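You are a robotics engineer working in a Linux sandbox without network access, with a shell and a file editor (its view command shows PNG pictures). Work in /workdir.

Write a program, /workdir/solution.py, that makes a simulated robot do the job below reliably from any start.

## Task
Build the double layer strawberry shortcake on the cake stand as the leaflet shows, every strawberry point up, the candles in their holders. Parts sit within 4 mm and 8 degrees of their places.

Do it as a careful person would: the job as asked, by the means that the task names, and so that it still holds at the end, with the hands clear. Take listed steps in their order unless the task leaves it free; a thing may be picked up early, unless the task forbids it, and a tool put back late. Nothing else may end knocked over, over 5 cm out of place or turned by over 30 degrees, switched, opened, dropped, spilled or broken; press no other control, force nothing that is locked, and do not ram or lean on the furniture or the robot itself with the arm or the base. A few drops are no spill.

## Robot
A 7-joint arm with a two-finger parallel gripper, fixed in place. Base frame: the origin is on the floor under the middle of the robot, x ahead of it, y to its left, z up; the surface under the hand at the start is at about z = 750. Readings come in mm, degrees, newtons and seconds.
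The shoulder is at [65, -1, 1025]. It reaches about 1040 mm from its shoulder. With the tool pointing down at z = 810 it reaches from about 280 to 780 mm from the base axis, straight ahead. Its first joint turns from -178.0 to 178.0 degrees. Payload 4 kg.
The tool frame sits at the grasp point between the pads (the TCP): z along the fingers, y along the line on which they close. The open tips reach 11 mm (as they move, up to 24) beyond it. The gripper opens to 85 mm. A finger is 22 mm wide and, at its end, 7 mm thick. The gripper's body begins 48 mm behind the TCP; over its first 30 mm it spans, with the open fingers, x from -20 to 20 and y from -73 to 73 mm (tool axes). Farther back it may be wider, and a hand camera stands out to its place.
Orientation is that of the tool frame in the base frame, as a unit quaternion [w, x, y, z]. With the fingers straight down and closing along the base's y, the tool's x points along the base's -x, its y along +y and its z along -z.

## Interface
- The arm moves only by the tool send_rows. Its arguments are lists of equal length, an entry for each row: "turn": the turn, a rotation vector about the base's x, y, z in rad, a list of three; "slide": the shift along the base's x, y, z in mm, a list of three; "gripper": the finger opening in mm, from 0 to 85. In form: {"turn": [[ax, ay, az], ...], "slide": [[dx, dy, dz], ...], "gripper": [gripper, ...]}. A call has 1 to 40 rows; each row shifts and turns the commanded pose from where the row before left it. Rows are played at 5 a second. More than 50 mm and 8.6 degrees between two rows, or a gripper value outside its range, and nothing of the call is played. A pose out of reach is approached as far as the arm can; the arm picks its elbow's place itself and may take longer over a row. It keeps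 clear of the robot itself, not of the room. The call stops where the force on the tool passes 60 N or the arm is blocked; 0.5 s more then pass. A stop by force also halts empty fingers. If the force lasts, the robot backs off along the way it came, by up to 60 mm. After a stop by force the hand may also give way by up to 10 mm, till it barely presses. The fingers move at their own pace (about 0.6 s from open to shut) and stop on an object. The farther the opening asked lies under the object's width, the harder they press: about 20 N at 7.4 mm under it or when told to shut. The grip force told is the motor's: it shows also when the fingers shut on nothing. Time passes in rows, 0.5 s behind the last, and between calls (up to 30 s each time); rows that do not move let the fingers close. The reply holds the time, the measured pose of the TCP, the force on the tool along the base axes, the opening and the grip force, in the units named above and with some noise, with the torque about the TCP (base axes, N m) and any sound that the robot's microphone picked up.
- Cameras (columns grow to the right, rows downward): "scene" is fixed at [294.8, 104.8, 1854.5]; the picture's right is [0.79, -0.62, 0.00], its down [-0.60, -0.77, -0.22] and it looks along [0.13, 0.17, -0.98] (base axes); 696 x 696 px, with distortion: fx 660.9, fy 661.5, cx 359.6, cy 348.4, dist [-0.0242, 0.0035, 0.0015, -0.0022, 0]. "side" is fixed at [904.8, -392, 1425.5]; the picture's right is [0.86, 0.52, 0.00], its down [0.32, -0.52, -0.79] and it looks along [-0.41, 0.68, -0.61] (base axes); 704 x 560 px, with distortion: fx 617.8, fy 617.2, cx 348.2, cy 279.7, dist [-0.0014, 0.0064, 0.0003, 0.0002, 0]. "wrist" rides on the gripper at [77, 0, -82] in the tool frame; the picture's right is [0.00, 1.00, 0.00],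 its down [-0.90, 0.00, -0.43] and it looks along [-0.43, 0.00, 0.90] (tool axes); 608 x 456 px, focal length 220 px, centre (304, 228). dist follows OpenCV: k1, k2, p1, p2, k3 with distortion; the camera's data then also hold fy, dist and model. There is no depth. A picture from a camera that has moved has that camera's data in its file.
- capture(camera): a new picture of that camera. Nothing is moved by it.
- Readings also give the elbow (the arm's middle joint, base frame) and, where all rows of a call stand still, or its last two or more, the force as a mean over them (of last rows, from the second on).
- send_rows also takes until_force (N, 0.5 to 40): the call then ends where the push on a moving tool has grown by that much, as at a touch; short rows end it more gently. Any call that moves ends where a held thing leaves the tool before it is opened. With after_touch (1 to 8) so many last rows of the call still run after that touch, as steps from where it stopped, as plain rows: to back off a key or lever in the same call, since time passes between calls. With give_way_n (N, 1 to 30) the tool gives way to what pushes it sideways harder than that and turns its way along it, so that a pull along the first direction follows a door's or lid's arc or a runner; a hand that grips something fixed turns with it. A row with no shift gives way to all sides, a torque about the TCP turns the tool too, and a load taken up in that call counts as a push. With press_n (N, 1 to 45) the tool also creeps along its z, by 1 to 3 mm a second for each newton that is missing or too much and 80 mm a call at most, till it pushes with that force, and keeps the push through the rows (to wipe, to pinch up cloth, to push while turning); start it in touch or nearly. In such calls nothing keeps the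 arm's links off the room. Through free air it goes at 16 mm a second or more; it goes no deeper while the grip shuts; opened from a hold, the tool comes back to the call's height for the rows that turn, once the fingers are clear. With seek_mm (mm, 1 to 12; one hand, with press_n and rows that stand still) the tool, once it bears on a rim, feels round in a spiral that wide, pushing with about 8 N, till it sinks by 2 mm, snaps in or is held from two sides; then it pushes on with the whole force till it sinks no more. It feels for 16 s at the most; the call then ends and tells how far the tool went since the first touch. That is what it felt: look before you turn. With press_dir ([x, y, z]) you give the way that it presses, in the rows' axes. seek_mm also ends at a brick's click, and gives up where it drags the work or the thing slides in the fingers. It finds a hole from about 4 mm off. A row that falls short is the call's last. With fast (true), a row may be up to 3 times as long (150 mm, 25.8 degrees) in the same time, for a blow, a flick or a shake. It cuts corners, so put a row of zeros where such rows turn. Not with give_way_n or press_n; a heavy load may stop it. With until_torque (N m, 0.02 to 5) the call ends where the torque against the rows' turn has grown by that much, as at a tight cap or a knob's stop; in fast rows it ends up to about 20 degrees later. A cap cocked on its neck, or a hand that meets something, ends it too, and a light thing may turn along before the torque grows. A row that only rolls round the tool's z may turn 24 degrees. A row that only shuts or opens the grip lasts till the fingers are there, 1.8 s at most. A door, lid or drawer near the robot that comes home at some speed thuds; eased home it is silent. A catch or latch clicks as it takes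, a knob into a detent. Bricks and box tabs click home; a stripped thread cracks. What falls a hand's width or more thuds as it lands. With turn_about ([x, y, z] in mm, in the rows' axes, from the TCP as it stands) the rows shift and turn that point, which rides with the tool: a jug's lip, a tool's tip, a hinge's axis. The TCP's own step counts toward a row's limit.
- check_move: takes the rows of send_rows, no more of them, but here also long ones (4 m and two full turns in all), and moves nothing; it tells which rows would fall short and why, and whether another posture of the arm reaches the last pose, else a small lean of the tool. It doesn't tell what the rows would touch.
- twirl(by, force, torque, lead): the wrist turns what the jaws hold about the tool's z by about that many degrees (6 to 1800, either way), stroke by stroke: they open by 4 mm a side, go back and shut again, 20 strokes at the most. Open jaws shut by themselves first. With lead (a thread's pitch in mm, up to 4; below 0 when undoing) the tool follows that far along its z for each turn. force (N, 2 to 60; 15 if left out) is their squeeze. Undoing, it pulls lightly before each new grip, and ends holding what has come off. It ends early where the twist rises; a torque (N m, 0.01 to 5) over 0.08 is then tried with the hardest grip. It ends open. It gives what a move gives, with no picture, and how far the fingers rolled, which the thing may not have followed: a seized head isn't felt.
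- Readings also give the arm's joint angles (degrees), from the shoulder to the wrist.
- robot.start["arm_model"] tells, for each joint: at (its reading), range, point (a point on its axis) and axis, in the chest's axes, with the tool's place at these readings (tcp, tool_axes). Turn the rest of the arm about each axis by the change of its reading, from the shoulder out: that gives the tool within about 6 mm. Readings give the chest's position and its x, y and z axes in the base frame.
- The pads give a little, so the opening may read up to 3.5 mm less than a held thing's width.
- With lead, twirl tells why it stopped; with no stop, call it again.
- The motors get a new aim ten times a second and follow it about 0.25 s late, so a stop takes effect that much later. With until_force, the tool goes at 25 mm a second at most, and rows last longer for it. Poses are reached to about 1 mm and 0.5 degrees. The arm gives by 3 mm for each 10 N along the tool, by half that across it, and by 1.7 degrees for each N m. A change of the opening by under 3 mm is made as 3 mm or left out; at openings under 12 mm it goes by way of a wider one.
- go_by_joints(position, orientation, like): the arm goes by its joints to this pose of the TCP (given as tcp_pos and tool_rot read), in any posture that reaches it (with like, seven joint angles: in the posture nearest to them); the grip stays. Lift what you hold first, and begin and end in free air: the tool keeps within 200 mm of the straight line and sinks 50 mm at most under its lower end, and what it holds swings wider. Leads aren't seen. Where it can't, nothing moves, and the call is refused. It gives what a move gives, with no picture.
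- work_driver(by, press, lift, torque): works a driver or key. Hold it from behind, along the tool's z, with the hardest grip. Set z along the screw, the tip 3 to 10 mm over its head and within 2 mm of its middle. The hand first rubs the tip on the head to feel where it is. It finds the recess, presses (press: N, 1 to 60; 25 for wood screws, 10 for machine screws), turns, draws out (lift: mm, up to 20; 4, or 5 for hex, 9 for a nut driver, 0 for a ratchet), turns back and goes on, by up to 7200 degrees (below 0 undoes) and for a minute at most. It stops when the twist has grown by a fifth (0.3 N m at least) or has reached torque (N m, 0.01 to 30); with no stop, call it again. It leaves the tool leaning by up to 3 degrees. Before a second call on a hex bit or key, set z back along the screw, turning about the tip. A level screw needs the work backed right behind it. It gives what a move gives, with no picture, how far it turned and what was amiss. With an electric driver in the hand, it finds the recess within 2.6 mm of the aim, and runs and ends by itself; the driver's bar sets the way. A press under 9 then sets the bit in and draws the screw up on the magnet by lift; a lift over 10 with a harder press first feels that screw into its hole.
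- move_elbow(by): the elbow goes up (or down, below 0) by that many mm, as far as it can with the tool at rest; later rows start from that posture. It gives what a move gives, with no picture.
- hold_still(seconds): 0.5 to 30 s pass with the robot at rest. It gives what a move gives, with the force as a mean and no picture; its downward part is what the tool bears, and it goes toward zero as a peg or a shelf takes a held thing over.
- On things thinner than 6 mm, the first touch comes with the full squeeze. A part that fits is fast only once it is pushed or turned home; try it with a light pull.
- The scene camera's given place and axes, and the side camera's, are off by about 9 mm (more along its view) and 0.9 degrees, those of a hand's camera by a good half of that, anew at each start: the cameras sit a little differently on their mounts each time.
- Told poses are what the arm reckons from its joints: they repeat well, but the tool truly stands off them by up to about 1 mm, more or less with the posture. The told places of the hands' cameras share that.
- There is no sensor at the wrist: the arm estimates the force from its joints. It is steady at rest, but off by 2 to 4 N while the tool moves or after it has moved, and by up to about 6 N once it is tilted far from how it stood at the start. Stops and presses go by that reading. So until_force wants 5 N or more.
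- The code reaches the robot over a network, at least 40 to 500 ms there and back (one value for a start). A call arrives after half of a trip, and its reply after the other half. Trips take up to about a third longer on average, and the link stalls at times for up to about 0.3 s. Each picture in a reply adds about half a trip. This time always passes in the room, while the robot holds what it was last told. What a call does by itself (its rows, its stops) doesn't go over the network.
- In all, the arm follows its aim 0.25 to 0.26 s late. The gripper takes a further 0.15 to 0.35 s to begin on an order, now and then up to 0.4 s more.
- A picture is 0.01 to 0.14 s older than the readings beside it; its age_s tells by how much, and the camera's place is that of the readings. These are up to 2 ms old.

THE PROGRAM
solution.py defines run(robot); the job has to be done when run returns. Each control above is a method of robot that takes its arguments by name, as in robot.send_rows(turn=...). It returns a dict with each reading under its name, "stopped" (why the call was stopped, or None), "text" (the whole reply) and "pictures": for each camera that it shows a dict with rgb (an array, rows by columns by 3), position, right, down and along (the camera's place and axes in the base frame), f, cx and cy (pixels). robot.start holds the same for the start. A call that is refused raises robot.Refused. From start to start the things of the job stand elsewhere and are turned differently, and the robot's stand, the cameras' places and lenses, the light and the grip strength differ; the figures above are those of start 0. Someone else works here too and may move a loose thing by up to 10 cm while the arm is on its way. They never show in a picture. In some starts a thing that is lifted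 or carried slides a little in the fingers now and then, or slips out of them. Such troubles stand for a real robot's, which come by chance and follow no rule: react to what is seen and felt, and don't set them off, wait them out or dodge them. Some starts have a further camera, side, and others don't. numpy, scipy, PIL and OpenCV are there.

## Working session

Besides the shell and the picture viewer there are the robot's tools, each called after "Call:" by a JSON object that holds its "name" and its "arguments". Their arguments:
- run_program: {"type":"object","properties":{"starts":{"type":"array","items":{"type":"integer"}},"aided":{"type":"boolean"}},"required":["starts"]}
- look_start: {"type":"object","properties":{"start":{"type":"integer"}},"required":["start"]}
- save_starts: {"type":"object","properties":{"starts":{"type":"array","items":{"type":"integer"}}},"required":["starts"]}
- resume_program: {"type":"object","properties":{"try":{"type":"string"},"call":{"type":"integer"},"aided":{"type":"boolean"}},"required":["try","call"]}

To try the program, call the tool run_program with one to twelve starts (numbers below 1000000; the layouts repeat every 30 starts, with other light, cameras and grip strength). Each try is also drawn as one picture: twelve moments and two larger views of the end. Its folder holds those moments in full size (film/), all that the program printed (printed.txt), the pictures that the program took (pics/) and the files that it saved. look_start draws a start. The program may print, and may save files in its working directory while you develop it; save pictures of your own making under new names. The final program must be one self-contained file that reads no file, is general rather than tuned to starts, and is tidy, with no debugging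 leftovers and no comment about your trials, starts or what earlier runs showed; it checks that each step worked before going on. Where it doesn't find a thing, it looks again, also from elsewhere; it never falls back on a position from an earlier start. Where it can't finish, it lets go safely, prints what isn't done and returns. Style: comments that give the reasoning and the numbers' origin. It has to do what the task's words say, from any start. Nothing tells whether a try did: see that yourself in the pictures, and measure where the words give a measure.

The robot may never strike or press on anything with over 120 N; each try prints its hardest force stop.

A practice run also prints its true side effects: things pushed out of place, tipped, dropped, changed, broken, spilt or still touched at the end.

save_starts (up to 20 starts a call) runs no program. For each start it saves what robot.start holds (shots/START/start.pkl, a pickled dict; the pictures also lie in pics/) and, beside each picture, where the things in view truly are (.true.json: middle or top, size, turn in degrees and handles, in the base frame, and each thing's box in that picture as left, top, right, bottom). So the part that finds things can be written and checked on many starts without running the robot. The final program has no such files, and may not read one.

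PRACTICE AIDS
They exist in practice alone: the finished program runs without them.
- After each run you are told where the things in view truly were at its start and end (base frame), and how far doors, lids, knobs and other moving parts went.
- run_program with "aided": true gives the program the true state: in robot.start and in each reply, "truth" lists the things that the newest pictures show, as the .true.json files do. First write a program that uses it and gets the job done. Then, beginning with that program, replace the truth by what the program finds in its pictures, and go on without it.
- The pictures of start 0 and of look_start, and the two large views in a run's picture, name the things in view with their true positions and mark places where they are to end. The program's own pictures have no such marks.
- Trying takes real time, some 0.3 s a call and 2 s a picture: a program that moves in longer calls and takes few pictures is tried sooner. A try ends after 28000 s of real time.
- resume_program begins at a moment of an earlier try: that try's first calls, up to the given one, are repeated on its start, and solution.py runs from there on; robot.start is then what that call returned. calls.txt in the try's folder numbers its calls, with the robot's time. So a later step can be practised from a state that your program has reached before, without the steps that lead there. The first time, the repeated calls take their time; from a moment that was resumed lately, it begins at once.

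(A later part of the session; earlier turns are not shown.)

Call:
{"name": "run_program", "arguments": {"starts": [2,3,4,5,6,7,11,13], "aided": true}}

```text
start 2: the program ran to its end; ended at 575 s after 289 calls; force stops 0; side effects: cake berry7 broken; picture: runs/019_start2/film.png
truly, at the start (base frame, mm): cake stand middle [532.0, 380.0, 777.0], turned -44.0 degrees; bottom sponge layer middle [346.0, 597.0, 825.0], turned -34.0 degrees; top sponge layer middle [753.0, 198.0, 816.0], turned -34.0 degrees; hulled strawberry middle [282.0, 361.0, 777.0], turned -44.0 degrees; hulled strawberry middle [303.0, 433.0, 777.0], turned 3.0 degrees; hulled strawberry middle [228.0, 408.0, 777.0], turned 50.0 degrees; hulled strawberry middle [251.0, 483.0, 777.0], turned 97.0 degrees; hulled strawberry middle [180.0, 462.0, 777.0], turned 144.0 degrees; hulled strawberry middle [195.0, 529.0, 777.0], turned -169.0 degrees; hulled strawberry middle [131.0, 515.0, 777.0], turned -122.0 degrees; hulled strawberry middle [517.0, 129.0, 777.0], turned -75.0 degrees; hulled strawberry middle [587.0, 148.0, 777.0], turned -28.0 degrees; hulled strawberry middle [572.0, 82.0, 777.0], turned 19.0 degrees; hulled strawberry middle [637.0, 97.0, 777.0], turned 66.0 degrees; hulled strawberry middle [621.0, 30.0, 777.0], turned 113.0 degrees; hulled strawberry middle [693.0, 51.0, 777.0], turned 160.0 degrees
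truly, at the end (base frame, mm): cake stand middle [532.0, 380.0, 777.0], turned -44.0 degrees; bottom sponge layer middle [531.0, 379.0, 821.0], turned -43.0 degrees; top sponge layer middle [531.0, 380.0, 882.0], turned -43.0 degrees; hulled strawberry middle [586.0, 328.0, 839.0], turned -68.0 degrees; hulled strawberry middle [607.0, 383.0, 839.0], turned -20.0 degrees; hulled strawberry middle [583.0, 435.0, 839.0], turned 26.0 degrees; hulled strawberry middle [529.0, 456.0, 839.0], turned 75.0 degrees; hulled strawberry middle [476.0, 432.0, 839.0], turned 117.0 degrees; hulled strawberry middle [455.0, 378.0, 839.0], turned 161.0 degrees; hulled strawberry middle [479.0, 325.0, 839.0], turned -164.0 degrees; hulled strawberry middle [534.0, 304.0, 839.0], turned -60.0 degrees; hulled strawberry middle [583.0, 331.0, 909.0], turned -13.0 degrees; hulled strawberry middle [599.0, 401.0, 909.0], turned 44.0 degrees; hulled strawberry middle [547.0, 449.0, 909.0], turned 94.0 degrees; hulled strawberry middle [478.0, 428.0, 909.0], turned 152.0 degrees; hulled strawberry middle [462.0, 359.0, 909.0], turned -169.0 degrees

start 3: the program ran to its end; ended at 587 s after 309 calls; force stops 0; side effects: none; picture: runs/019_start3/film.png
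truly, at the start (base frame, mm): cake stand middle [547.0, 365.0, 777.0], turned -45.0 degrees; bottom sponge layer middle [363.0, 584.0, 825.0], turned -35.0 degrees; top sponge layer middle [767.0, 181.0, 816.0], turned -35.0 degrees; hulled strawberry middle [298.0, 349.0, 777.0], turned -45.0 degrees; hulled strawberry middle [319.0, 421.0, 777.0], turned 2.0 degrees; hulled strawberry middle [244.0, 397.0, 777.0], turned 49.0 degrees; hulled strawberry middle [268.0, 471.0, 777.0], turned 96.0 degrees; hulled strawberry middle [196.0, 451.0, 777.0], turned 143.0 degrees; hulled strawberry middle [212.0, 518.0, 777.0], turned -170.0 degrees; hulled strawberry middle [148.0, 504.0, 777.0], turned -123.0 degrees; hulled strawberry middle [530.0, 114.0, 777.0], turned -76.0 degrees; hulled strawberry middle [600.0, 133.0, 777.0], turned -29.0 degrees; hulled strawberry middle [585.0, 67.0, 777.0], turned 18.0 degrees; hulled strawberry middle [650.0, 81.0, 777.0], turned 65.0 degrees; hulled strawberry middle [633.0, 14.0, 777.0], turned 112.0 degrees; hulled strawberry middle [705.0, 34.0, 777.0], turned 159.0 degrees
truly, at the end (base frame, mm): cake stand middle [547.0, 365.0, 777.0], turned -45.0 degrees; bottom sponge layer middle [547.0, 366.0, 821.0], turned -45.0 degrees; top sponge layer middle [547.0, 366.0, 883.0], turned -43.0 degrees; hulled strawberry middle [600.0, 312.0, 840.0], turned -67.0 degrees; hulled strawberry middle [623.0, 366.0, 840.0], turned -20.0 degrees; hulled strawberry middle [600.0, 420.0, 840.0], turned 26.0 degrees; hulled strawberry middle [546.0, 442.0, 840.0], turned 75.0 degrees; hulled strawberry middle [492.0, 419.0, 840.0], turned 118.0 degrees; hulled strawberry middle [471.0, 366.0, 840.0], turned 162.0 degrees;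 hulled strawberry middle [493.0, 314.0, 840.0], turned -165.0 degrees; hulled strawberry middle [547.0, 290.0, 840.0], turned -60.0 degrees; hulled strawberry middle [600.0, 317.0, 911.0], turned -13.0 degrees; hulled strawberry middle [616.0, 387.0, 911.0], turned 43.0 degrees; hulled strawberry middle [563.0, 436.0, 911.0], turned 94.0 degrees; hulled strawberry middle [495.0, 415.0, 911.0], turned 152.0 degrees; hulled strawberry middle [478.0, 345.0, 911.0], turned -169.0 degrees

start 4: the program ran to its end; ended at 635 s after 307 calls; force stops 0; side effects: cake berry10 broken; cake berry12 broken; picture: runs/019_start4/film.png
truly, at the start (base frame, mm): cake stand middle [547.0, 365.0, 777.0], turned -45.0 degrees; bottom sponge layer middle [363.0, 584.0, 825.0], turned -35.0 degrees; top sponge layer middle [767.0, 181.0, 816.0], turned -35.0 degrees; hulled strawberry middle [298.0, 349.0, 777.0], turned -45.0 degrees; hulled strawberry middle [319.0, 421.0, 777.0], turned 2.0 degrees; hulled strawberry middle [244.0, 397.0, 777.0], turned 49.0 degrees; hulled strawberry middle [268.0, 471.0, 777.0], turned 96.0 degrees; hulled strawberry middle [197.0, 451.0, 777.0], turned 143.0 degrees; hulled strawberry middle [212.0, 518.0, 777.0], turned -170.0 degrees; hulled strawberry middle [148.0, 504.0, 777.0], turned -123.0 degrees; hulled strawberry middle [530.0, 114.0, 777.0], turned -76.0 degrees; hulled strawberry middle [600.0, 133.0, 777.0], turned -29.0 degrees; hulled strawberry middle [585.0, 67.0, 777.0], turned 18.0 degrees; hulled strawberry middle [650.0, 81.0, 777.0], turned 65.0 degrees; hulled strawberry middle [633.0, 14.0, 777.0], turned 112.0 degrees; hulled strawberry middle [705.0, 34.0, 777.0], turned 159.0 degrees
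truly, at the end (base frame, mm): cake stand middle [547.0, 365.0, 777.0], turned -45.0 degrees; bottom sponge layer middle [546.0, 364.0, 821.0], turned -45.0 degrees; top sponge layer middle [544.0, 364.0, 883.0], turned -45.0 degrees; hulled strawberry middle [371.0, 375.0, 777.0], turned -52.0 degrees; hulled strawberry middle [622.0, 364.0, 840.0], turned -21.0 degrees; hulled strawberry middle [599.0, 418.0, 840.0], turned 26.0 degrees; hulled strawberry middle [547.0, 440.0, 840.0], turned 75.0 degrees; hulled strawberry middle [491.0, 418.0, 840.0], turned 118.0 degrees; hulled strawberry middle [469.0, 364.0, 840.0], turned 160.0 degrees; hulled strawberry middle [492.0, 311.0, 840.0], turned -164.0 degrees; hulled strawberry middle [545.0, 288.0, 840.0], turned -61.0 degrees; hulled strawberry middle [595.0, 315.0, 911.0], turned -14.0 degrees; hulled strawberry middle [613.0, 383.0, 911.0], turned 41.0 degrees; hulled strawberry middle [562.0, 433.0, 911.0], turned 96.0 degrees; hulled strawberry middle [633.0, 15.0, 777.0], turned 112.0 degrees; hulled strawberry middle [475.0, 346.0, 911.0], turned -168.0 degrees

start 5: the program ran to its end; ended at 609 s after 305 calls; force stops 0; side effects: none; picture: runs/019_start5/film.png
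truly, at the start (base frame, mm): cake stand middle [539.0, 379.0, 777.0], turned -45.0 degrees; bottom sponge layer middle [355.0, 598.0, 825.0], turned -35.0 degrees; top sponge layer middle [758.0, 195.0, 816.0], turned -35.0 degrees; hulled strawberry middle [289.0, 363.0, 777.0], turned -45.0 degrees; hulled strawberry middle [311.0, 435.0, 777.0], turned 2.0 degrees; hulled strawberry middle [236.0, 411.0, 777.0], turned 49.0 degrees; hulled strawberry middle [259.0, 485.0, 777.0], turned 96.0 degrees; hulled strawberry middle [188.0, 465.0, 777.0], turned 143.0 degrees; hulled strawberry middle [204.0, 532.0, 777.0], turned -170.0 degrees; hulled strawberry middle [139.0, 518.0, 777.0], turned -123.0 degrees; hulled strawberry middle [521.0, 128.0, 777.0], turned -76.0 degrees; hulled strawberry middle [591.0, 147.0, 777.0], turned -29.0 degrees; hulled strawberry middle [576.0, 81.0, 777.0], turned 18.0 degrees; hulled strawberry middle [641.0, 95.0, 777.0], turned 65.0 degrees; hulled strawberry middle [625.0, 28.0, 777.0], turned 112.0 degrees; hulled strawberry middle [696.0, 48.0, 777.0], turned 159.0 degrees
truly, at the end (base frame, mm): cake stand middle [539.0, 379.0, 777.0], turned -45.0 degrees; bottom sponge layer middle [540.0, 380.0, 821.0], turned -45.0 degrees; top sponge layer middle [539.0, 379.0, 883.0], turned -44.0 degrees; hulled strawberry middle [594.0, 326.0, 840.0], turned -68.0 degrees; hulled strawberry middle [617.0, 380.0, 840.0], turned -20.0 degrees; hulled strawberry middle [594.0, 434.0, 840.0], turned 27.0 degrees; hulled strawberry middle [539.0, 457.0, 840.0], turned 75.0 degrees; hulled strawberry middle [486.0, 434.0, 840.0], turned 117.0 degrees; hulled strawberry middle [465.0, 380.0, 840.0], turned 160.0 degrees;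 hulled strawberry middle [487.0, 327.0, 840.0], turned -164.0 degrees; hulled strawberry middle [540.0, 304.0, 840.0], turned -60.0 degrees; hulled strawberry middle [591.0, 329.0, 911.0], turned -14.0 degrees; hulled strawberry middle [609.0, 398.0, 911.0], turned 44.0 degrees; hulled strawberry middle [557.0, 449.0, 911.0], turned 94.0 degrees; hulled strawberry middle [487.0, 429.0, 911.0], turned 151.0 degrees; hulled strawberry middle [470.0, 360.0, 911.0], turned -168.0 degrees

start 6: the program ran to its end; ended at 614 s after 295 calls; force stops 0; side effects: none; picture: runs/019_start6/film.png
truly, at the start (base frame, mm): cake stand middle [547.0, 365.0, 777.0], turned -45.0 degrees; bottom sponge layer middle [363.0, 584.0, 825.0], turned -35.0 degrees; top sponge layer middle [767.0, 181.0, 816.0], turned -35.0 degrees; hulled strawberry middle [298.0, 349.0, 777.0], turned -45.0 degrees; hulled strawberry middle [319.0, 421.0, 777.0], turned 2.0 degrees; hulled strawberry middle [244.0, 397.0, 777.0], turned 49.0 degrees; hulled strawberry middle [268.0, 471.0, 777.0], turned 96.0 degrees; hulled strawberry middle [196.0, 451.0, 777.0], turned 143.0 degrees; hulled strawberry middle [212.0, 518.0, 777.0], turned -170.0 degrees; hulled strawberry middle [148.0, 504.0, 777.0], turned -123.0 degrees; hulled strawberry middle [530.0, 114.0, 777.0], turned -76.0 degrees; hulled strawberry middle [600.0, 133.0, 777.0], turned -29.0 degrees; hulled strawberry middle [585.0, 67.0, 777.0], turned 18.0 degrees; hulled strawberry middle [650.0, 81.0, 777.0], turned 65.0 degrees; hulled strawberry middle [633.0, 14.0, 777.0], turned 112.0 degrees; hulled strawberry middle [705.0, 34.0, 777.0], turned 159.0 degrees
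truly, at the end (base frame, mm): cake stand middle [547.0, 365.0, 777.0], turned -45.0 degrees; bottom sponge layer middle [546.0, 364.0, 821.0], turned -44.0 degrees; top sponge layer middle [545.0, 363.0, 883.0], turned -42.0 degrees; hulled strawberry middle [600.0, 310.0, 840.0], turned -66.0 degrees; hulled strawberry middle [622.0, 365.0, 840.0], turned -20.0 degrees; hulled strawberry middle [599.0, 419.0, 840.0], turned 26.0 degrees; hulled strawberry middle [544.0, 439.0, 840.0], turned 75.0 degrees; hulled strawberry middle [491.0, 416.0, 840.0], turned 118.0 degrees; hulled strawberry middle [470.0, 362.0, 840.0], turned 160.0 degrees; hulled strawberry middle [494.0, 310.0, 840.0], turned -164.0 degrees; hulled strawberry middle [546.0, 288.0, 840.0], turned -60.0 degrees; hulled strawberry middle [531.0, 294.0, 911.0], turned -10.0 degrees; hulled strawberry middle [613.0, 385.0, 911.0], turned 43.0 degrees; hulled strawberry middle [559.0, 431.0, 911.0], turned 96.0 degrees; hulled strawberry middle [492.0, 410.0, 911.0], turned 153.0 degrees; hulled strawberry middle [478.0, 341.0, 911.0], turned -171.0 degrees

start 7: the program ran to its end; ended at 592 s after 291 calls; force stops 0; side effects: none; picture: runs/019_start7/film.png
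truly, at the start (base frame, mm): cake stand middle [570.0, 347.0, 777.0], turned -45.0 degrees; bottom sponge layer middle [387.0, 567.0, 825.0], turned -35.0 degrees; top sponge layer middle [788.0, 163.0, 816.0], turned -35.0 degrees; hulled strawberry middle [320.0, 332.0, 777.0], turned -45.0 degrees; hulled strawberry middle [342.0, 404.0, 777.0], turned 2.0 degrees; hulled strawberry middle [267.0, 380.0, 777.0], turned 49.0 degrees; hulled strawberry middle [290.0, 455.0, 777.0], turned 96.0 degrees; hulled strawberry middle [219.0, 435.0, 777.0], turned 143.0 degrees; hulled strawberry middle [236.0, 502.0, 777.0], turned -170.0 degrees; hulled strawberry middle [171.0, 488.0, 777.0], turned -123.0 degrees; hulled strawberry middle [552.0, 97.0, 777.0], turned -76.0 degrees; hulled strawberry middle [622.0, 115.0, 777.0], turned -29.0 degrees; hulled strawberry middle [606.0, 49.0, 777.0], turned 18.0 degrees; hulled strawberry middle [671.0, 63.0, 777.0], turned 65.0 degrees; hulled strawberry middle [655.0, -4.0, 777.0], turned 112.0 degrees; hulled strawberry middle [726.0, 16.0, 777.0], turned 159.0 degrees
truly, at the end (base frame, mm): cake stand middle [570.0, 347.0, 777.0], turned -45.0 degrees; bottom sponge layer middle [569.0, 346.0, 821.0], turned -44.0 degrees; top sponge layer middle [569.0, 345.0, 883.0], turned -44.0 degrees; hulled strawberry middle [624.0, 293.0, 840.0], turned -66.0 degrees; hulled strawberry middle [645.0, 347.0, 840.0], turned -20.0 degrees; hulled strawberry middle [622.0, 401.0, 840.0], turned 28.0 degrees; hulled strawberry middle [570.0, 421.0, 840.0], turned 76.0 degrees; hulled strawberry middle [514.0, 398.0, 840.0], turned 117.0 degrees; hulled strawberry middle [493.0, 345.0, 840.0], turned 160.0 degrees; hulled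 strawberry middle [515.0, 292.0, 840.0], turned -164.0 degrees; hulled strawberry middle [570.0, 270.0, 840.0], turned -61.0 degrees; hulled strawberry middle [552.0, 276.0, 911.0], turned 4.0 degrees; hulled strawberry middle [638.0, 365.0, 911.0], turned 42.0 degrees; hulled strawberry middle [586.0, 414.0, 911.0], turned 95.0 degrees; hulled strawberry middle [518.0, 395.0, 911.0], turned 150.0 degrees; hulled strawberry middle [500.0, 327.0, 911.0], turned -170.0 degrees

start 11: the program ran to its end; ended at 632 s after 292 calls; force stops 0; side effects: cake upper broken; picture: runs/019_start11/film.png
truly, at the start (base frame, mm): cake stand middle [547.0, 365.0, 777.0], turned -45.0 degrees; bottom sponge layer middle [363.0, 584.0, 825.0], turned -35.0 degrees; top sponge layer middle [767.0, 181.0, 816.0], turned -35.0 degrees; hulled strawberry middle [298.0, 349.0, 777.0], turned -45.0 degrees; hulled strawberry middle [319.0, 421.0, 777.0], turned 2.0 degrees; hulled strawberry middle [244.0, 397.0, 777.0], turned 49.0 degrees; hulled strawberry middle [268.0, 471.0, 777.0], turned 96.0 degrees; hulled strawberry middle [197.0, 451.0, 777.0], turned 143.0 degrees; hulled strawberry middle [212.0, 518.0, 777.0], turned -170.0 degrees; hulled strawberry middle [148.0, 504.0, 777.0], turned -123.0 degrees; hulled strawberry middle [530.0, 114.0, 777.0], turned -76.0 degrees; hulled strawberry middle [600.0, 133.0, 777.0], turned -29.0 degrees; hulled strawberry middle [585.0, 67.0, 777.0], turned 18.0 degrees; hulled strawberry middle [650.0, 81.0, 777.0], turned 65.0 degrees; hulled strawberry middle [633.0, 14.0, 777.0], turned 112.0 degrees; hulled strawberry middle [705.0, 34.0, 777.0], turned 159.0 degrees
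truly, at the end (base frame, mm): cake stand middle [547.0, 365.0, 777.0], turned -45.0 degrees; bottom sponge layer middle [547.0, 364.0, 821.0], turned -45.0 degrees; top sponge layer middle [757.0, 180.0, 816.0], turned -29.0 degrees; hulled strawberry middle [600.0, 310.0, 840.0], turned -62.0 degrees; hulled strawberry middle [623.0, 363.0, 840.0], turned -17.0 degrees; hulled strawberry middle [600.0, 418.0, 840.0], turned 27.0 degrees; hulled strawberry middle [546.0, 439.0, 840.0], turned 75.0 degrees; hulled strawberry middle [493.0, 418.0, 840.0], turned 117.0 degrees; hulled strawberry middle [470.0, 364.0, 840.0], turned 161.0 degrees; hulled strawberry middle [492.0, 311.0, 840.0], turned -164.0 degrees; hulled strawberry middle [547.0, 288.0, 840.0], turned -60.0 degrees; hulled strawberry middle [742.0, 140.0, 841.0], turned -45.0 degrees; hulled strawberry middle [750.0, 170.0, 843.0], turned -56.0 degrees; hulled strawberry middle [728.0, 210.0, 845.0], turned 85.0 degrees; hulled strawberry middle [694.0, 212.0, 847.0], turned 135.0 degrees; hulled strawberry middle [697.0, 147.0, 847.0], turned 176.0 degrees

start 13: the program ran to its end; ended at 655 s after 303 calls; force stops 0; side effects: cake berry12 broken; picture: runs/019_start13/film.png
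truly, at the start (base frame, mm): cake stand middle [547.0, 365.0, 777.0], turned -45.0 degrees; bottom sponge layer middle [363.0, 584.0, 825.0], turned -35.0 degrees; top sponge layer middle [767.0, 181.0, 816.0], turned -35.0 degrees; hulled strawberry middle [298.0, 349.0, 777.0], turned -45.0 degrees; hulled strawberry middle [319.0, 421.0, 777.0], turned 2.0 degrees; hulled strawberry middle [244.0, 397.0, 777.0], turned 49.0 degrees; hulled strawberry middle [268.0, 471.0, 777.0], turned 96.0 degrees; hulled strawberry middle [196.0, 451.0, 777.0], turned 143.0 degrees; hulled strawberry middle [212.0, 518.0, 777.0], turned -170.0 degrees; hulled strawberry middle [148.0, 504.0, 777.0], turned -123.0 degrees; hulled strawberry middle [530.0, 114.0, 777.0], turned -76.0 degrees; hulled strawberry middle [600.0, 133.0, 777.0], turned -29.0 degrees; hulled strawberry middle [585.0, 67.0, 777.0], turned 18.0 degrees; hulled strawberry middle [650.0, 81.0, 777.0], turned 65.0 degrees; hulled strawberry middle [633.0, 14.0, 777.0], turned 112.0 degrees; hulled strawberry middle [705.0, 34.0, 777.0], turned 159.0 degrees
truly, at the end (base frame, mm): cake stand middle [547.0, 365.0, 777.0], turned -45.0 degrees; bottom sponge layer middle [545.0, 367.0, 821.0], turned -45.0 degrees; top sponge layer middle [648.0, 268.0, 843.0], turned -26.0 degrees; hulled strawberry middle [600.0, 311.0, 840.0], turned -67.0 degrees; hulled strawberry middle [623.0, 365.0, 840.0], turned -18.0 degrees; hulled strawberry middle [600.0, 420.0, 840.0], turned 26.0 degrees; hulled strawberry middle [546.0, 443.0, 840.0], turned 74.0 degrees; hulled strawberry middle [493.0, 420.0, 840.0], turned 118.0 degrees; hulled strawberry middle [470.0, 367.0, 840.0], turned 161.0 degrees;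 hulled strawberry middle [492.0, 313.0, 840.0], turned -164.0 degrees; hulled strawberry middle [546.0, 290.0, 840.0], turned -60.0 degrees; hulled strawberry middle [730.0, 216.0, 802.0], turned 98.0 degrees; hulled strawberry middle [901.0, 313.0, 762.0], turned -160.0 degrees; hulled strawberry middle [653.0, 72.0, 780.0], turned 68.0 degrees; hulled strawberry middle [620.0, 135.0, 772.0], turned -41.0 degrees; hulled strawberry middle [695.0, 90.0, 774.0], turned 75.0 degrees
```

```bash
cd /workdir; for s in 2 4 6; do echo "=== $s"; grep -v -e '^down' -e '^candle' -e '^in t' -e '^over' -e '^nose' -e '^(\[' runs/019_start$s/log.txt | sed 's/\.0\b//g; s/  */ /g; s/STOP stopped in/STOP/; s/; the commanded.*//' | cut -c1-130; done
```

```text
=== 2
bottom ([346, 597, 825], -34, 0) ([532, 380, 777], -44, 0)
pinched t59 [389.6, 530.1, 854.3] F [-1.6, -1.7, 0.9] g 19 w 20.7 gf 9.4
dragged t68 [563.8, 306, 863] F [-0.5, 1.1, -3.5] g 19 w 20.7 gf 6.7
bottom ([531, 380, 821], -43, 0) ([532, 380, 777], -44, 0)
berry (26.8, 4.4) inhand [-0. -0. 16.] F 3.7 5 err [-0.6 -0.2 1. ] 0
berry (26.8, 5) inhand [ 0. 0. 17.] F 1.7 5.3 err [0. 0.3 1. ] 0
berry (26.8, 5.9) inhand [ 0. -0. 16.] F 0.2 5.7 err [ 0.2 -0.6 1. ] 0
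berry (26.4, 3.7) inhand [ 1. 0. 18.] F 3 4 err [0.7 0. 1. ] 0
berry (26.4, 5.6) inhand [ 0. -0. 17.] F 1 5.6 err [0.6 0.2 1. ] 0
berry (26.8, 4.9) inhand [ 1. -1. 17.] F 2.5 5.4 err [-0. 0.7 1. ] 0
 STOP row 4: the held thing left the tool
berry (25.6, 2) inhand [-1. -0. 17.] F 0.1 1.6 err [-0.2 0.6 1. ] 0
berry (26.8, 6.1) inhand [-0. -0. 16.] F 0.9 6.4 err [ 0.3 -0. 1. ] 0
bottom ([531, 380, 821], -43, 0)
top ([753, 198, 816], -34, 0)
 STOP row 8: the held thing left the tool
pinched t305 [763.7, 197, 853.1] F [0.5, -0.9, 3.9] g 47.5 w 49.2 gf 8.2
rolled ([736, 199, 840], -36, 25) [-18. 0. 33.] t309 [730.3, 199.8, 877.5] F [0, 1.1, -3.3] g 47.5 w 48.8 gf 7.3
lifted ([737, 199, 947], -37, 26) [-18. 0. 34.] t313 [730.3, 200, 984.9] F [1.3, 0.5, -4.1] g 47.5 w 48.8 gf 7.1
carried ([512, 384, 947], -46, 26) [-18. 0. 34.] t321 [505.8, 385.7, 984.5] F [-0.1, 1.1, -2.2] g 47.5 w 48.8 gf 7.3
landed ([531, 380, 883], -43, 0) [-19. 1. 35.] t328 [541.7, 378, 920.7] F [-0.9, -1.7, 0.4] g 47.5 w 48.8 gf 7.6
top ([531, 380, 883], -43, 0)
berry (27.2, 4.8) inhand [-0. 0. 16.] F 0.9 4.8 err [-0.7 0.1 1. ] 0
berry (26.4, 3.8) inhand [-0. 0. 16.] F 0 4.2 err [ 0.1 -0.1 1. ] 0
berry (26.8, 4.3) inhand [-0. 0. 17.] F 2.5 3.8 err [-0.2 -0.2 2. ] 6
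berry (26, 5.6) inhand [ 0. -0. 16.] F 1.6 5.3 err [-0.3 -0.1 1. ] 0
berry (26.8, 4.5) inhand [-1. -0. 17.] F 2.1 5.7 err [0.9 0.1 2. ] 7
BERRY NOT SEEN [677.55666539 -17.74270221 777. ]
berry (26, 5.4) inhand [-23. -22. 91.] F 1.4 5.2 err [68.2 21.2 1. ] 0
top ([531, 380, 883], -43, 0)
=== 4
bottom ([363, 584, 825], -35, 0) ([547, 365, 777], -45, 0)
pinched t61 [405.9, 516.1, 855.2] F [1.4, -0.3, 1.4] g 19 w 20.5 gf 8.9
dragged t70 [577.8, 290.8, 863] F [0.1, 1.4, -1.7] g 19 w 20.5 gf 4.8
bottom ([545, 365, 821], -44, 0) ([547, 365, 777], -45, 0)
pinched t96 [513.5, 438.4, 850.8] F [-0.8, 1.2, 1.3] g 19 w 20.5 gf 6.2
bottom ([546, 364, 821], -45, 0) ([547, 365, 777], -45, 0)
berry (25.2, 0.1) inhand [-105. -106. 141.] F 1 0.2 err [ 0.3 -177.3 -62. ] 0
berry (26.3, 6.4) inhand [-0. -1. 18.] F 1.4 6.6 err [0. 0. 1.] 0
berry (26.6, 4.3) inhand [ 1. -0. 17.] F 1.2 4.3 err [-0.7 0.3 1. ] 0
 STOP row 4: the held thing left the tool
berry (25.2, 0.9) inhand [ 1. -0. 17.] F 0.8 1.4 err [1. 0. 1.] 0
 STOP row 4: the held thing left the tool
berry (25.9, 2.2) inhand [-0. -0. 18.] F 0.8 2.1 err [-1.3 0.3 1. ] 0
berry (26.6, 5.2) inhand [-1. -0. 17.] F 2 5.1 err [-1. 0. 1.] 0
berry (26.6, 7.1) inhand [ 0. -0. 17.] F 1.9 6 err [-0.3 0.7 1. ] 0
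berry (27.4, 4.9) inhand [-1. -0. 16.] F 0.5 4.6 err [-1. 0. 1.] 0
bottom ([546, 364, 821], -45, 0)
top ([766, 181, 816], -35, 0)
 STOP row 8: the held thing left the tool
 STOP row 8: the held thing left the tool
pinched t341 [777.2, 180.5, 852] F [-1, -1.1, -0.1] g 47.5 w 49.3 gf 6.7
rolled ([749, 181, 841], -36, 25) [-18. 2. 33.] t346 [742.6, 183.1, 878.2] F [0.5, -2, -3.4] g 47.5 w 49.3 gf 6.5
lifted ([750, 182, 946], -36, 26) [-18. 1. 35.] t350 [743.1, 183.2, 984.5] F [-0.4, -3, -4.6] g 47.5 w 49.3 gf 6.1
carried ([526, 368, 946], -45, 26) [-19. 1. 34.] t358 [520.3, 370.9, 984.7] F [0.4, -1.1, -4] g 47.5 w 49.3 gf 6.2
landed ([545, 363, 883], -42, 0) [-19. 1. 36.] t365 [555.7, 361.2, 921.8] F [-2.7, -0.9, 2.9] g 47.5 w 49.3 gf 6.6
nudged ([546, 363, 882], -41, 0) [-20. 2. 37.] t370 [557.2, 361.7, 922.6] F [-1.5, 1.4, 3.8] g 47.5 w 49.3 gf 7.3
nudged ([545, 365, 883], -45, 0) [-20. 2. 36.] t374 [557.1, 362.4, 922] F [-2.4, -0.6, 2.5] g 47.5 w 49 gf 7.6
top ([545, 365, 883], -45, 0)
berry (26.6, 5.7) inhand [-0. -0. 17.] F 1.7 5.7 err [-0.9 -0.1 2. ] 9
 STOP row 4: the held thing left the tool
berry (24.8, 0.4) inhand [-1. -1. 17.] F 0.6 0.4 err [-0.5 -0.6 1. ] 0
berry (26.6, 5) inhand [-1. -1. 17.] F 0.4 4.4 err [-0.6 -0.5 1. ] 2
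 STOP row 4: the held thing left the tool
berry (25.6, 0) inhand [ 59. 69. 106.] F -0.4 0 err [ -3.1 2.1 -70. ] 0
berry (26.6, 6.3) inhand [ 0. 0. 17.] F 2.8 6.4 err [-0.5 -0.4 1. ] 0
MOVED 72.72076379225521 ([633, 15, 777], 111, 0)
 STOP row 4: the held thing left the tool
berry (24.8, 0.1) inhand [-24. -24. 92.] F 0.5 0.1 err [68.6 19.5 2. ] 7
top ([545, 365, 883], -45, 0)
=== 6
bottom ([363, 584, 825], -35, 0) ([547, 365, 777], -45, 0)
pinched t60 [406.1, 517.1, 853.9] F [-0.5, 0, 0.1] g 19 w 21.6 gf 7.1
dragged t70 [578.5, 291.1, 861.1] F [0.7, 1.3, -0.6] g 19 w 21.2 gf 5.6
bottom ([546, 364, 821], -44, 0) ([547, 365, 777], -45, 0)
berry (27.2, 3.6) inhand [-1. 0. 18.] F 2.1 3.8 err [-0.7 -1.2 1. ] 0
berry (26.8, 3.7) inhand [-0. 0. 17.] F 2.1 3.8 err [ 0. -0.3 1. ] 0
berry (27.2, 2.5) inhand [-1. 1. 17.] F 1.1 3.5 err [0.2 0.3 1. ] 0
berry (26.4, 2.9) inhand [-2. 1. 16.] F 1 3.6 err [-0.7 -1. 1. ] 0
berry (26.8, 3.5) inhand [-1. 1. 18.] F 4.6 3.3 err [-0.3 -0.8 1. ] 0
berry (26.8, 4.1) inhand [ 0. 1. 18.] F 3.8 3.8 err [-0. -0.7 1. ] 0
berry (27.2, 3.5) inhand [-1. 0. 18.] F 2.8 3.5 err [-0.2 0.7 1. ] 0
berry (27.2, 3.7) inhand [-1. 0. 17.] F 0.9 3.9 err [-1.3 -0. 1. ] 0
bottom ([545, 364, 821], -44, 0)
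top ([767, 181, 816], -35, 0)
pinched t318 [778, 180.2, 852.1] F [-1.7, -0.7, 5.4] g 47.5 w 49.7 gf 7.8
rolled ([749, 181, 840], -37, 26) [-19. 1. 33.] t323 [743.6, 182.8, 877.8] F [-0.3, 0.3, -3.7] g 47.5 w 49.1 gf 5.7
lifted ([751, 182, 947], -37, 27) [-18. 0. 34.] t327 [744.1, 182.9, 984.5] F [0.1, 0.3, -2.8] g 47.5 w 49.1 gf 5.8
carried ([526, 368, 945], -45, 27) [-19. 1. 34.] t335 [520.2, 370.5, 983.7] F [-1.3, -1.1, -1.8] g 47.5 w 49.1 gf 5.8
landed ([544, 363, 883], -41, 0) [-19. 1. 36.] t342 [555.3, 361.3, 921.9] F [-3.1, 0, 5.3] g 47.5 w 49.7 gf 6.4
nudged ([545, 364, 882], -42, 0) [-20. 2. 36.] t346 [556.5, 362.3, 921.2] F [-2.2, -1.1, 4.3] g 47.5 w 49.7 gf 6.9
nudged ([544, 363, 883], -42, 0) [-20. 2. 35.] t350 [556.2, 361.5, 921.4] F [-0.4, -0.6, 3.2] g 47.5 w 50.8 gf 8.3
top ([545, 363, 883], -42, 0)
berry (24.8, 0) inhand [-39. 15. 161.] F 0.8 0.2 err [ 1.5 -4.8 -70. ] 0
berry (27.2, 4.2) inhand [ 1. 1. 17.] F 2.9 3.4 err [ 0.5 -0.2 1. ] 0
berry (26.8, 3.3) inhand [-1. 1. 17.] F 1.4 3.6 err [-1. -0.4 1. ] 0
berry (26.8, 2.8) inhand [-0. 0. 17.] F 0.8 2.3 err [ 0.5 -0.2 1. ] 0
berry (27.2, 2.9) inhand [-0. 1. 17.] F 3.4 3.3 err [0.5 0.2 1. ] 2
MOVED 278.8545424837198 ([551, 209, 777], -43, 0)
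berry (27.2, 4.5) inhand [-1. 1. 17.] F 2.1 5 err [-0. 0.4 2. ] 10
top ([545, 363, 883], -42, 0)
```

```bash
cd /workdir && for s in 7 11 13; do echo "=== $s"; grep -v -e '^down' -e '^candle' -e '^in t' -e '^over' -e '^nose' -e '^(\[' -e '^bottom' runs/019_start$s/log.txt | sed 's/\.0\b//g; s/  */ /g; s/STOP stopped in/STOP/; s/; the commanded.*//' | cut -c1-130 | head -$([ $s = 7 ] && echo 40 || echo 19); done; grep -h -e pinched -e lifted -e carried -e MOVED runs/019_start[35]/log.txt | cut -c1-150
```

```text
=== 7
pinched t60 [430.1, 499, 855.2] F [-1.3, -0.5, 0.2] g 19 w 20.4 gf 9
dragged t70 [600.1, 273.1, 863] F [-3.5, 1.2, -2.6] g 19 w 20.1 gf 7
berry (26.7, 4.3) inhand [-0. -0. 17.] F 0.6 4 err [ 0.3 -0.2 1. ] 0
berry (26.4, 6.5) inhand [-1. 0. 18.] F 2.1 6.6 err [ 0. -0.3 1. ] 0
berry (26.4, 4.3) inhand [-0. 1. 17.] F 0.6 5.1 err [0.2 0.3 1. ] 0
berry (25.5, 3.5) inhand [ 0. 0. 16.] F 0.3 3.6 err [1.3 0. 1. ] 0
berry (26.4, 6.2) inhand [-1. 0. 16.] F 0.9 6.8 err [-0.3 -0.8 1. ] 0
berry (26.7, 5) inhand [-0. 0. 17.] F 1.5 4.9 err [-0. 0.3 1. ] 0
berry (27.3, 4.5) inhand [-1. -0. 16.] F 1.6 5.2 err [-1.2 0.7 1. ] 0
berry (26.7, 6.1) inhand [-0. -0. 17.] F 2.9 6.3 err [-0.3 -0. 1. ] 0
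top ([788, 163, 816], -35, 0)
 STOP row 8: the held thing left the tool
 STOP row 8: the held thing left the tool
pinched t310 [798.9, 162, 852.1] F [-1.5, -1, 4.1] g 47.5 w 48.9 gf 6.9
rolled ([771, 165, 841], -38, 25) [-18. -0. 33.] t315 [765.3, 165.3, 877.9] F [-1.2, 0.4, -4.4] g 47.5 w 48.9 gf 6.5
lifted ([772, 164, 946], -38, 26) [-17. 1. 34.] t319 [765, 165.2, 983.4] F [-2.6, 0.8, -5.1] g 47.5 w 48.9 gf 6.9
carried ([551, 350, 946], -46, 26) [-17. 0. 34.] t327 [544.2, 352, 983.6] F [-1.5, 0.4, -4.3] g 47.5 w 48.9 gf 6.2
landed ([569, 346, 883], -44, 0) [-18. -0. 34.] t334 [578.9, 343.2, 920.1] F [-3.7, 0.6, 1.9] g 47.5 w 48.9 gf 7
top ([569, 346, 883], -44, 0)
berry (24.9, 0.2) inhand [-41. 19. 161.] F 0 0 err [ 3.2 -3. -70. ] 0
berry (26.7, 5) inhand [ 0. -0. 18.] F 2.3 5.4 err [-0.2 0.2 1. ] 1
berry (26.4, 7.1) inhand [-0. 0. 17.] F 0.8 6.9 err [-0.4 -0.9 1. ] 1
berry (26.4, 4) inhand [-0. 0. 17.] F 2.2 4.5 err [ 0.8 -1. 1. ] 0
berry (26.7, 5.1) inhand [ 1. 1. 17.] F 2.3 4.9 err [0.2 0.8 1. ] 1
MOVED 254.44968695891978 ([675, 199, 777], -31, 0)
 STOP row 4: the held thing left the tool
berry (26.4, 3.7) inhand [-0. 0. 18.] F 3.6 4.2 err [0.4 0.9 2. ] 8
top ([569, 346, 883], -44, 0)
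=== 11
pinched t61 [405.9, 516.4, 854.9] F [-1.8, -0.8, 2.7] g 19 w 20 gf 8.3
dragged t71 [576.9, 291, 861] F [-2.2, 1.1, -1.4] g 19 w 20 gf 7.5
berry (26.8, 5.1) inhand [-1. -0. 18.] F 2.1 5.4 err [-0.7 -0.3 1. ] 0
berry (26.8, 4.7) inhand [-1. -1. 17.] F 0.6 4.2 err [ 0. -1. 1.] 0
berry (26.4, 7.1) inhand [-0. -0. 17.] F 3.6 7.2 err [-0.7 0.3 1. ] 0
berry (26, 4.6) inhand [-1. -0. 17.] F 2.8 5.1 err [-1. -1. 1.] 0
berry (26.4, 5.1) inhand [ 0. -1. 16.] F 3.6 4.5 err [-0.3 0.3 1. ] 0
berry (26.4, 7.8) inhand [-1. 0. 17.] F 3 8.1 err [-1. 0. 1.] 0
berry (26.8, 5.6) inhand [-1. 0. 17.] F 1.3 5.6 err [-1.3 0.7 1. ] 0
berry (26.8, 7.3) inhand [-0. -1. 17.] F 2.4 7.1 err [0. 0. 1.] 0
top ([767, 181, 816], -35, 0)
 STOP row 6: the held thing left the tool
 STOP row 7: the held thing left the tool
pinched t330 [777.4, 181.9, 852.2] F [0.6, -1.2, 5.5] g 47.5 w 49.3 gf 7.8
 STOP row 19: the held thing left the tool
rolled ([757, 180, 816], -29, 0) [-28. 2. 55.] t336 [745, 183, 876.6] F [-0.7, 0.4, 2.2] g 47.5 w 47.5 gf 1.2
lifted ([757, 180, 816], -29, 0) [-94. 1. 140.] t341 [744.3, 182.6, 984.4] F [-1.4, -1.2, 1.6] g 47.5 w 47.5 gf 0.1
carried ([757, 180, 816], -29, 0) [114. 125. 302.] t349 [521.8, 370.6, 983.5] F [1, -1.9, 2] g 47.5 w 47.5 gf 0.1
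landed ([757, 180, 816], -29, 0) [213. 124. 150.] t357 [557.2, 361.8, 918.6] F [-1.5, -0.4, 2.3] g 47.5 w 47.5 gf 0
=== 13
pinched t62 [406.1, 516.4, 853.9] F [0.4, -0.9, 2.3] g 19 w 20.9 gf 7.6
dragged t71 [577.4, 291.2, 861.3] F [-0.7, 2.3, -1.9] g 19 w 20.5 gf 6.2
pinched t97 [511.7, 436.6, 851.3] F [0.9, 1.7, 0.3] g 19 w 20.5 gf 6.9
berry (27, 4.7) inhand [-1. -0. 15.] F 0.6 4.3 err [-1.7 -0.3 1. ] 0
berry (27, 4.7) inhand [-0. 0. 17.] F 0.9 4.4 err [ 0. -1. 1.] 0
berry (26.2, 6.2) inhand [-0. -0. 17.] F 1.4 6.5 err [0.3 0.3 1. ] 0
berry (26.2, 3.4) inhand [-1. 0. 17.] F 0.8 4.1 err [-1. 1. 1.] 0
berry (26.2, 5.4) inhand [ 0. -0. 18.] F 0.5 4.4 err [-0.3 0.3 1. ] 0
berry (27, 4.8) inhand [-1. -0. 17.] F 1.6 4.9 err [0. 0. 1.] 0
berry (27, 6.9) inhand [-1. -0. 17.] F -0.2 6.5 err [-0.3 0.7 1. ] 0
berry (27.4, 5.3) inhand [ 0. 0. 17.] F 0.3 5.1 err [-1. 0. 1.] 0
top ([767, 181, 816], -35, 0)
pinched t353 [777.9, 179.6, 851.4] F [-0.4, 0, 0.1] g 47.5 w 48.3 gf 5.2
 STOP row 6: the held thing left the tool
rolled ([764, 182, 821], -35, 5) [-19. -0. 33.] t356 [772.3, 181.1, 857.7] F [0.4, 0.4, -1.7] g 47.5 w 48.3 gf 5.4
lifted ([771, 179, 938], -31, 26) [-14. 2. 43.] t361 [772.6, 180.8, 983] F [-1.6, -0.4, -5.1] g 47.5 w 48.3 gf 5.1
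carried ([644, 273, 845], -27, 42) [ 28. 65. 199.] t370 [521.3, 373.2, 985.4] F [-0.8, -0.3, -0.1] g 47.5 w 46.7 gf 0.1
landed ([644, 273, 845], -27, 42) [89. 64. 95.] t377 [557.3, 362.1, 918.9] F [-0.8, 0.9, 0.5] g 47.5 w 46.7 gf 0.2
top ([644, 273, 845], -27, 42)
pinched t56 [406.3, 515.8, 854.9] F [-0.8, -0.8, 1.2] g 19.0 w 20.7 gf 7.8
pinched t90 [470.5, 393.8, 850.5] F [0.2, -1.1, 0.7] g 19.0 w 20.7 gf 6.8
MOVED 37.69615364994153 ([226.0, 483.0, 777.0], -172.0, 0)
MOVED 43.32435804486894 ([240.0, 442.0, 777.0], -168.0, 0)
pinched t321 [777.6, 180.0, 851.6] F [0.2, -0.1, 3.8] g 47.5 w 49.7 gf 7.3
lifted ([750.0, 183.0, 946.0], -37.0, 27) [-19.  -0.  33.] t330 [744.3, 183.5, 983.8] F [0.4, -1.6, -6.1] g 47.5 w 49.2 gf 7.1
carried ([527.0, 371.0, 946.0], -46.0, 27) [-19.   1.  34.] t337 [521.4, 373.0, 983.9] F [1.7, -2.1, -4.0] g 47.5 w 49.2 gf 6.7
pinched t59 [398.0, 530.1, 854.0] F [-0.8, -0.6, 0.4] g 19.0 w 21.6 gf 6.6
pinched t92 [500.9, 450.4, 851.1] F [-0.9, 0.1, 0.2] g 19.0 w 21.3 gf 6.5
pinched t330 [768.7, 193.6, 851.7] F [-0.3, 0.3, 2.3] g 47.5 w 50.4 gf 7.1
lifted ([741.0, 197.0, 948.0], -36.0, 26) [-18.   1.  34.] t339 [734.7, 198.1, 985.6] F [-0.1, -0.3, -5.0] g 47.5 w 50.1 gf 6.1
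carried ([522.0, 385.0, 946.0], -46.0, 27) [-19.  -0.  34.] t347 [515.6, 386.1, 984.3] F [-1.1, -1.5, -4.0] g 47.5 w 50.1 gf 6.4
```

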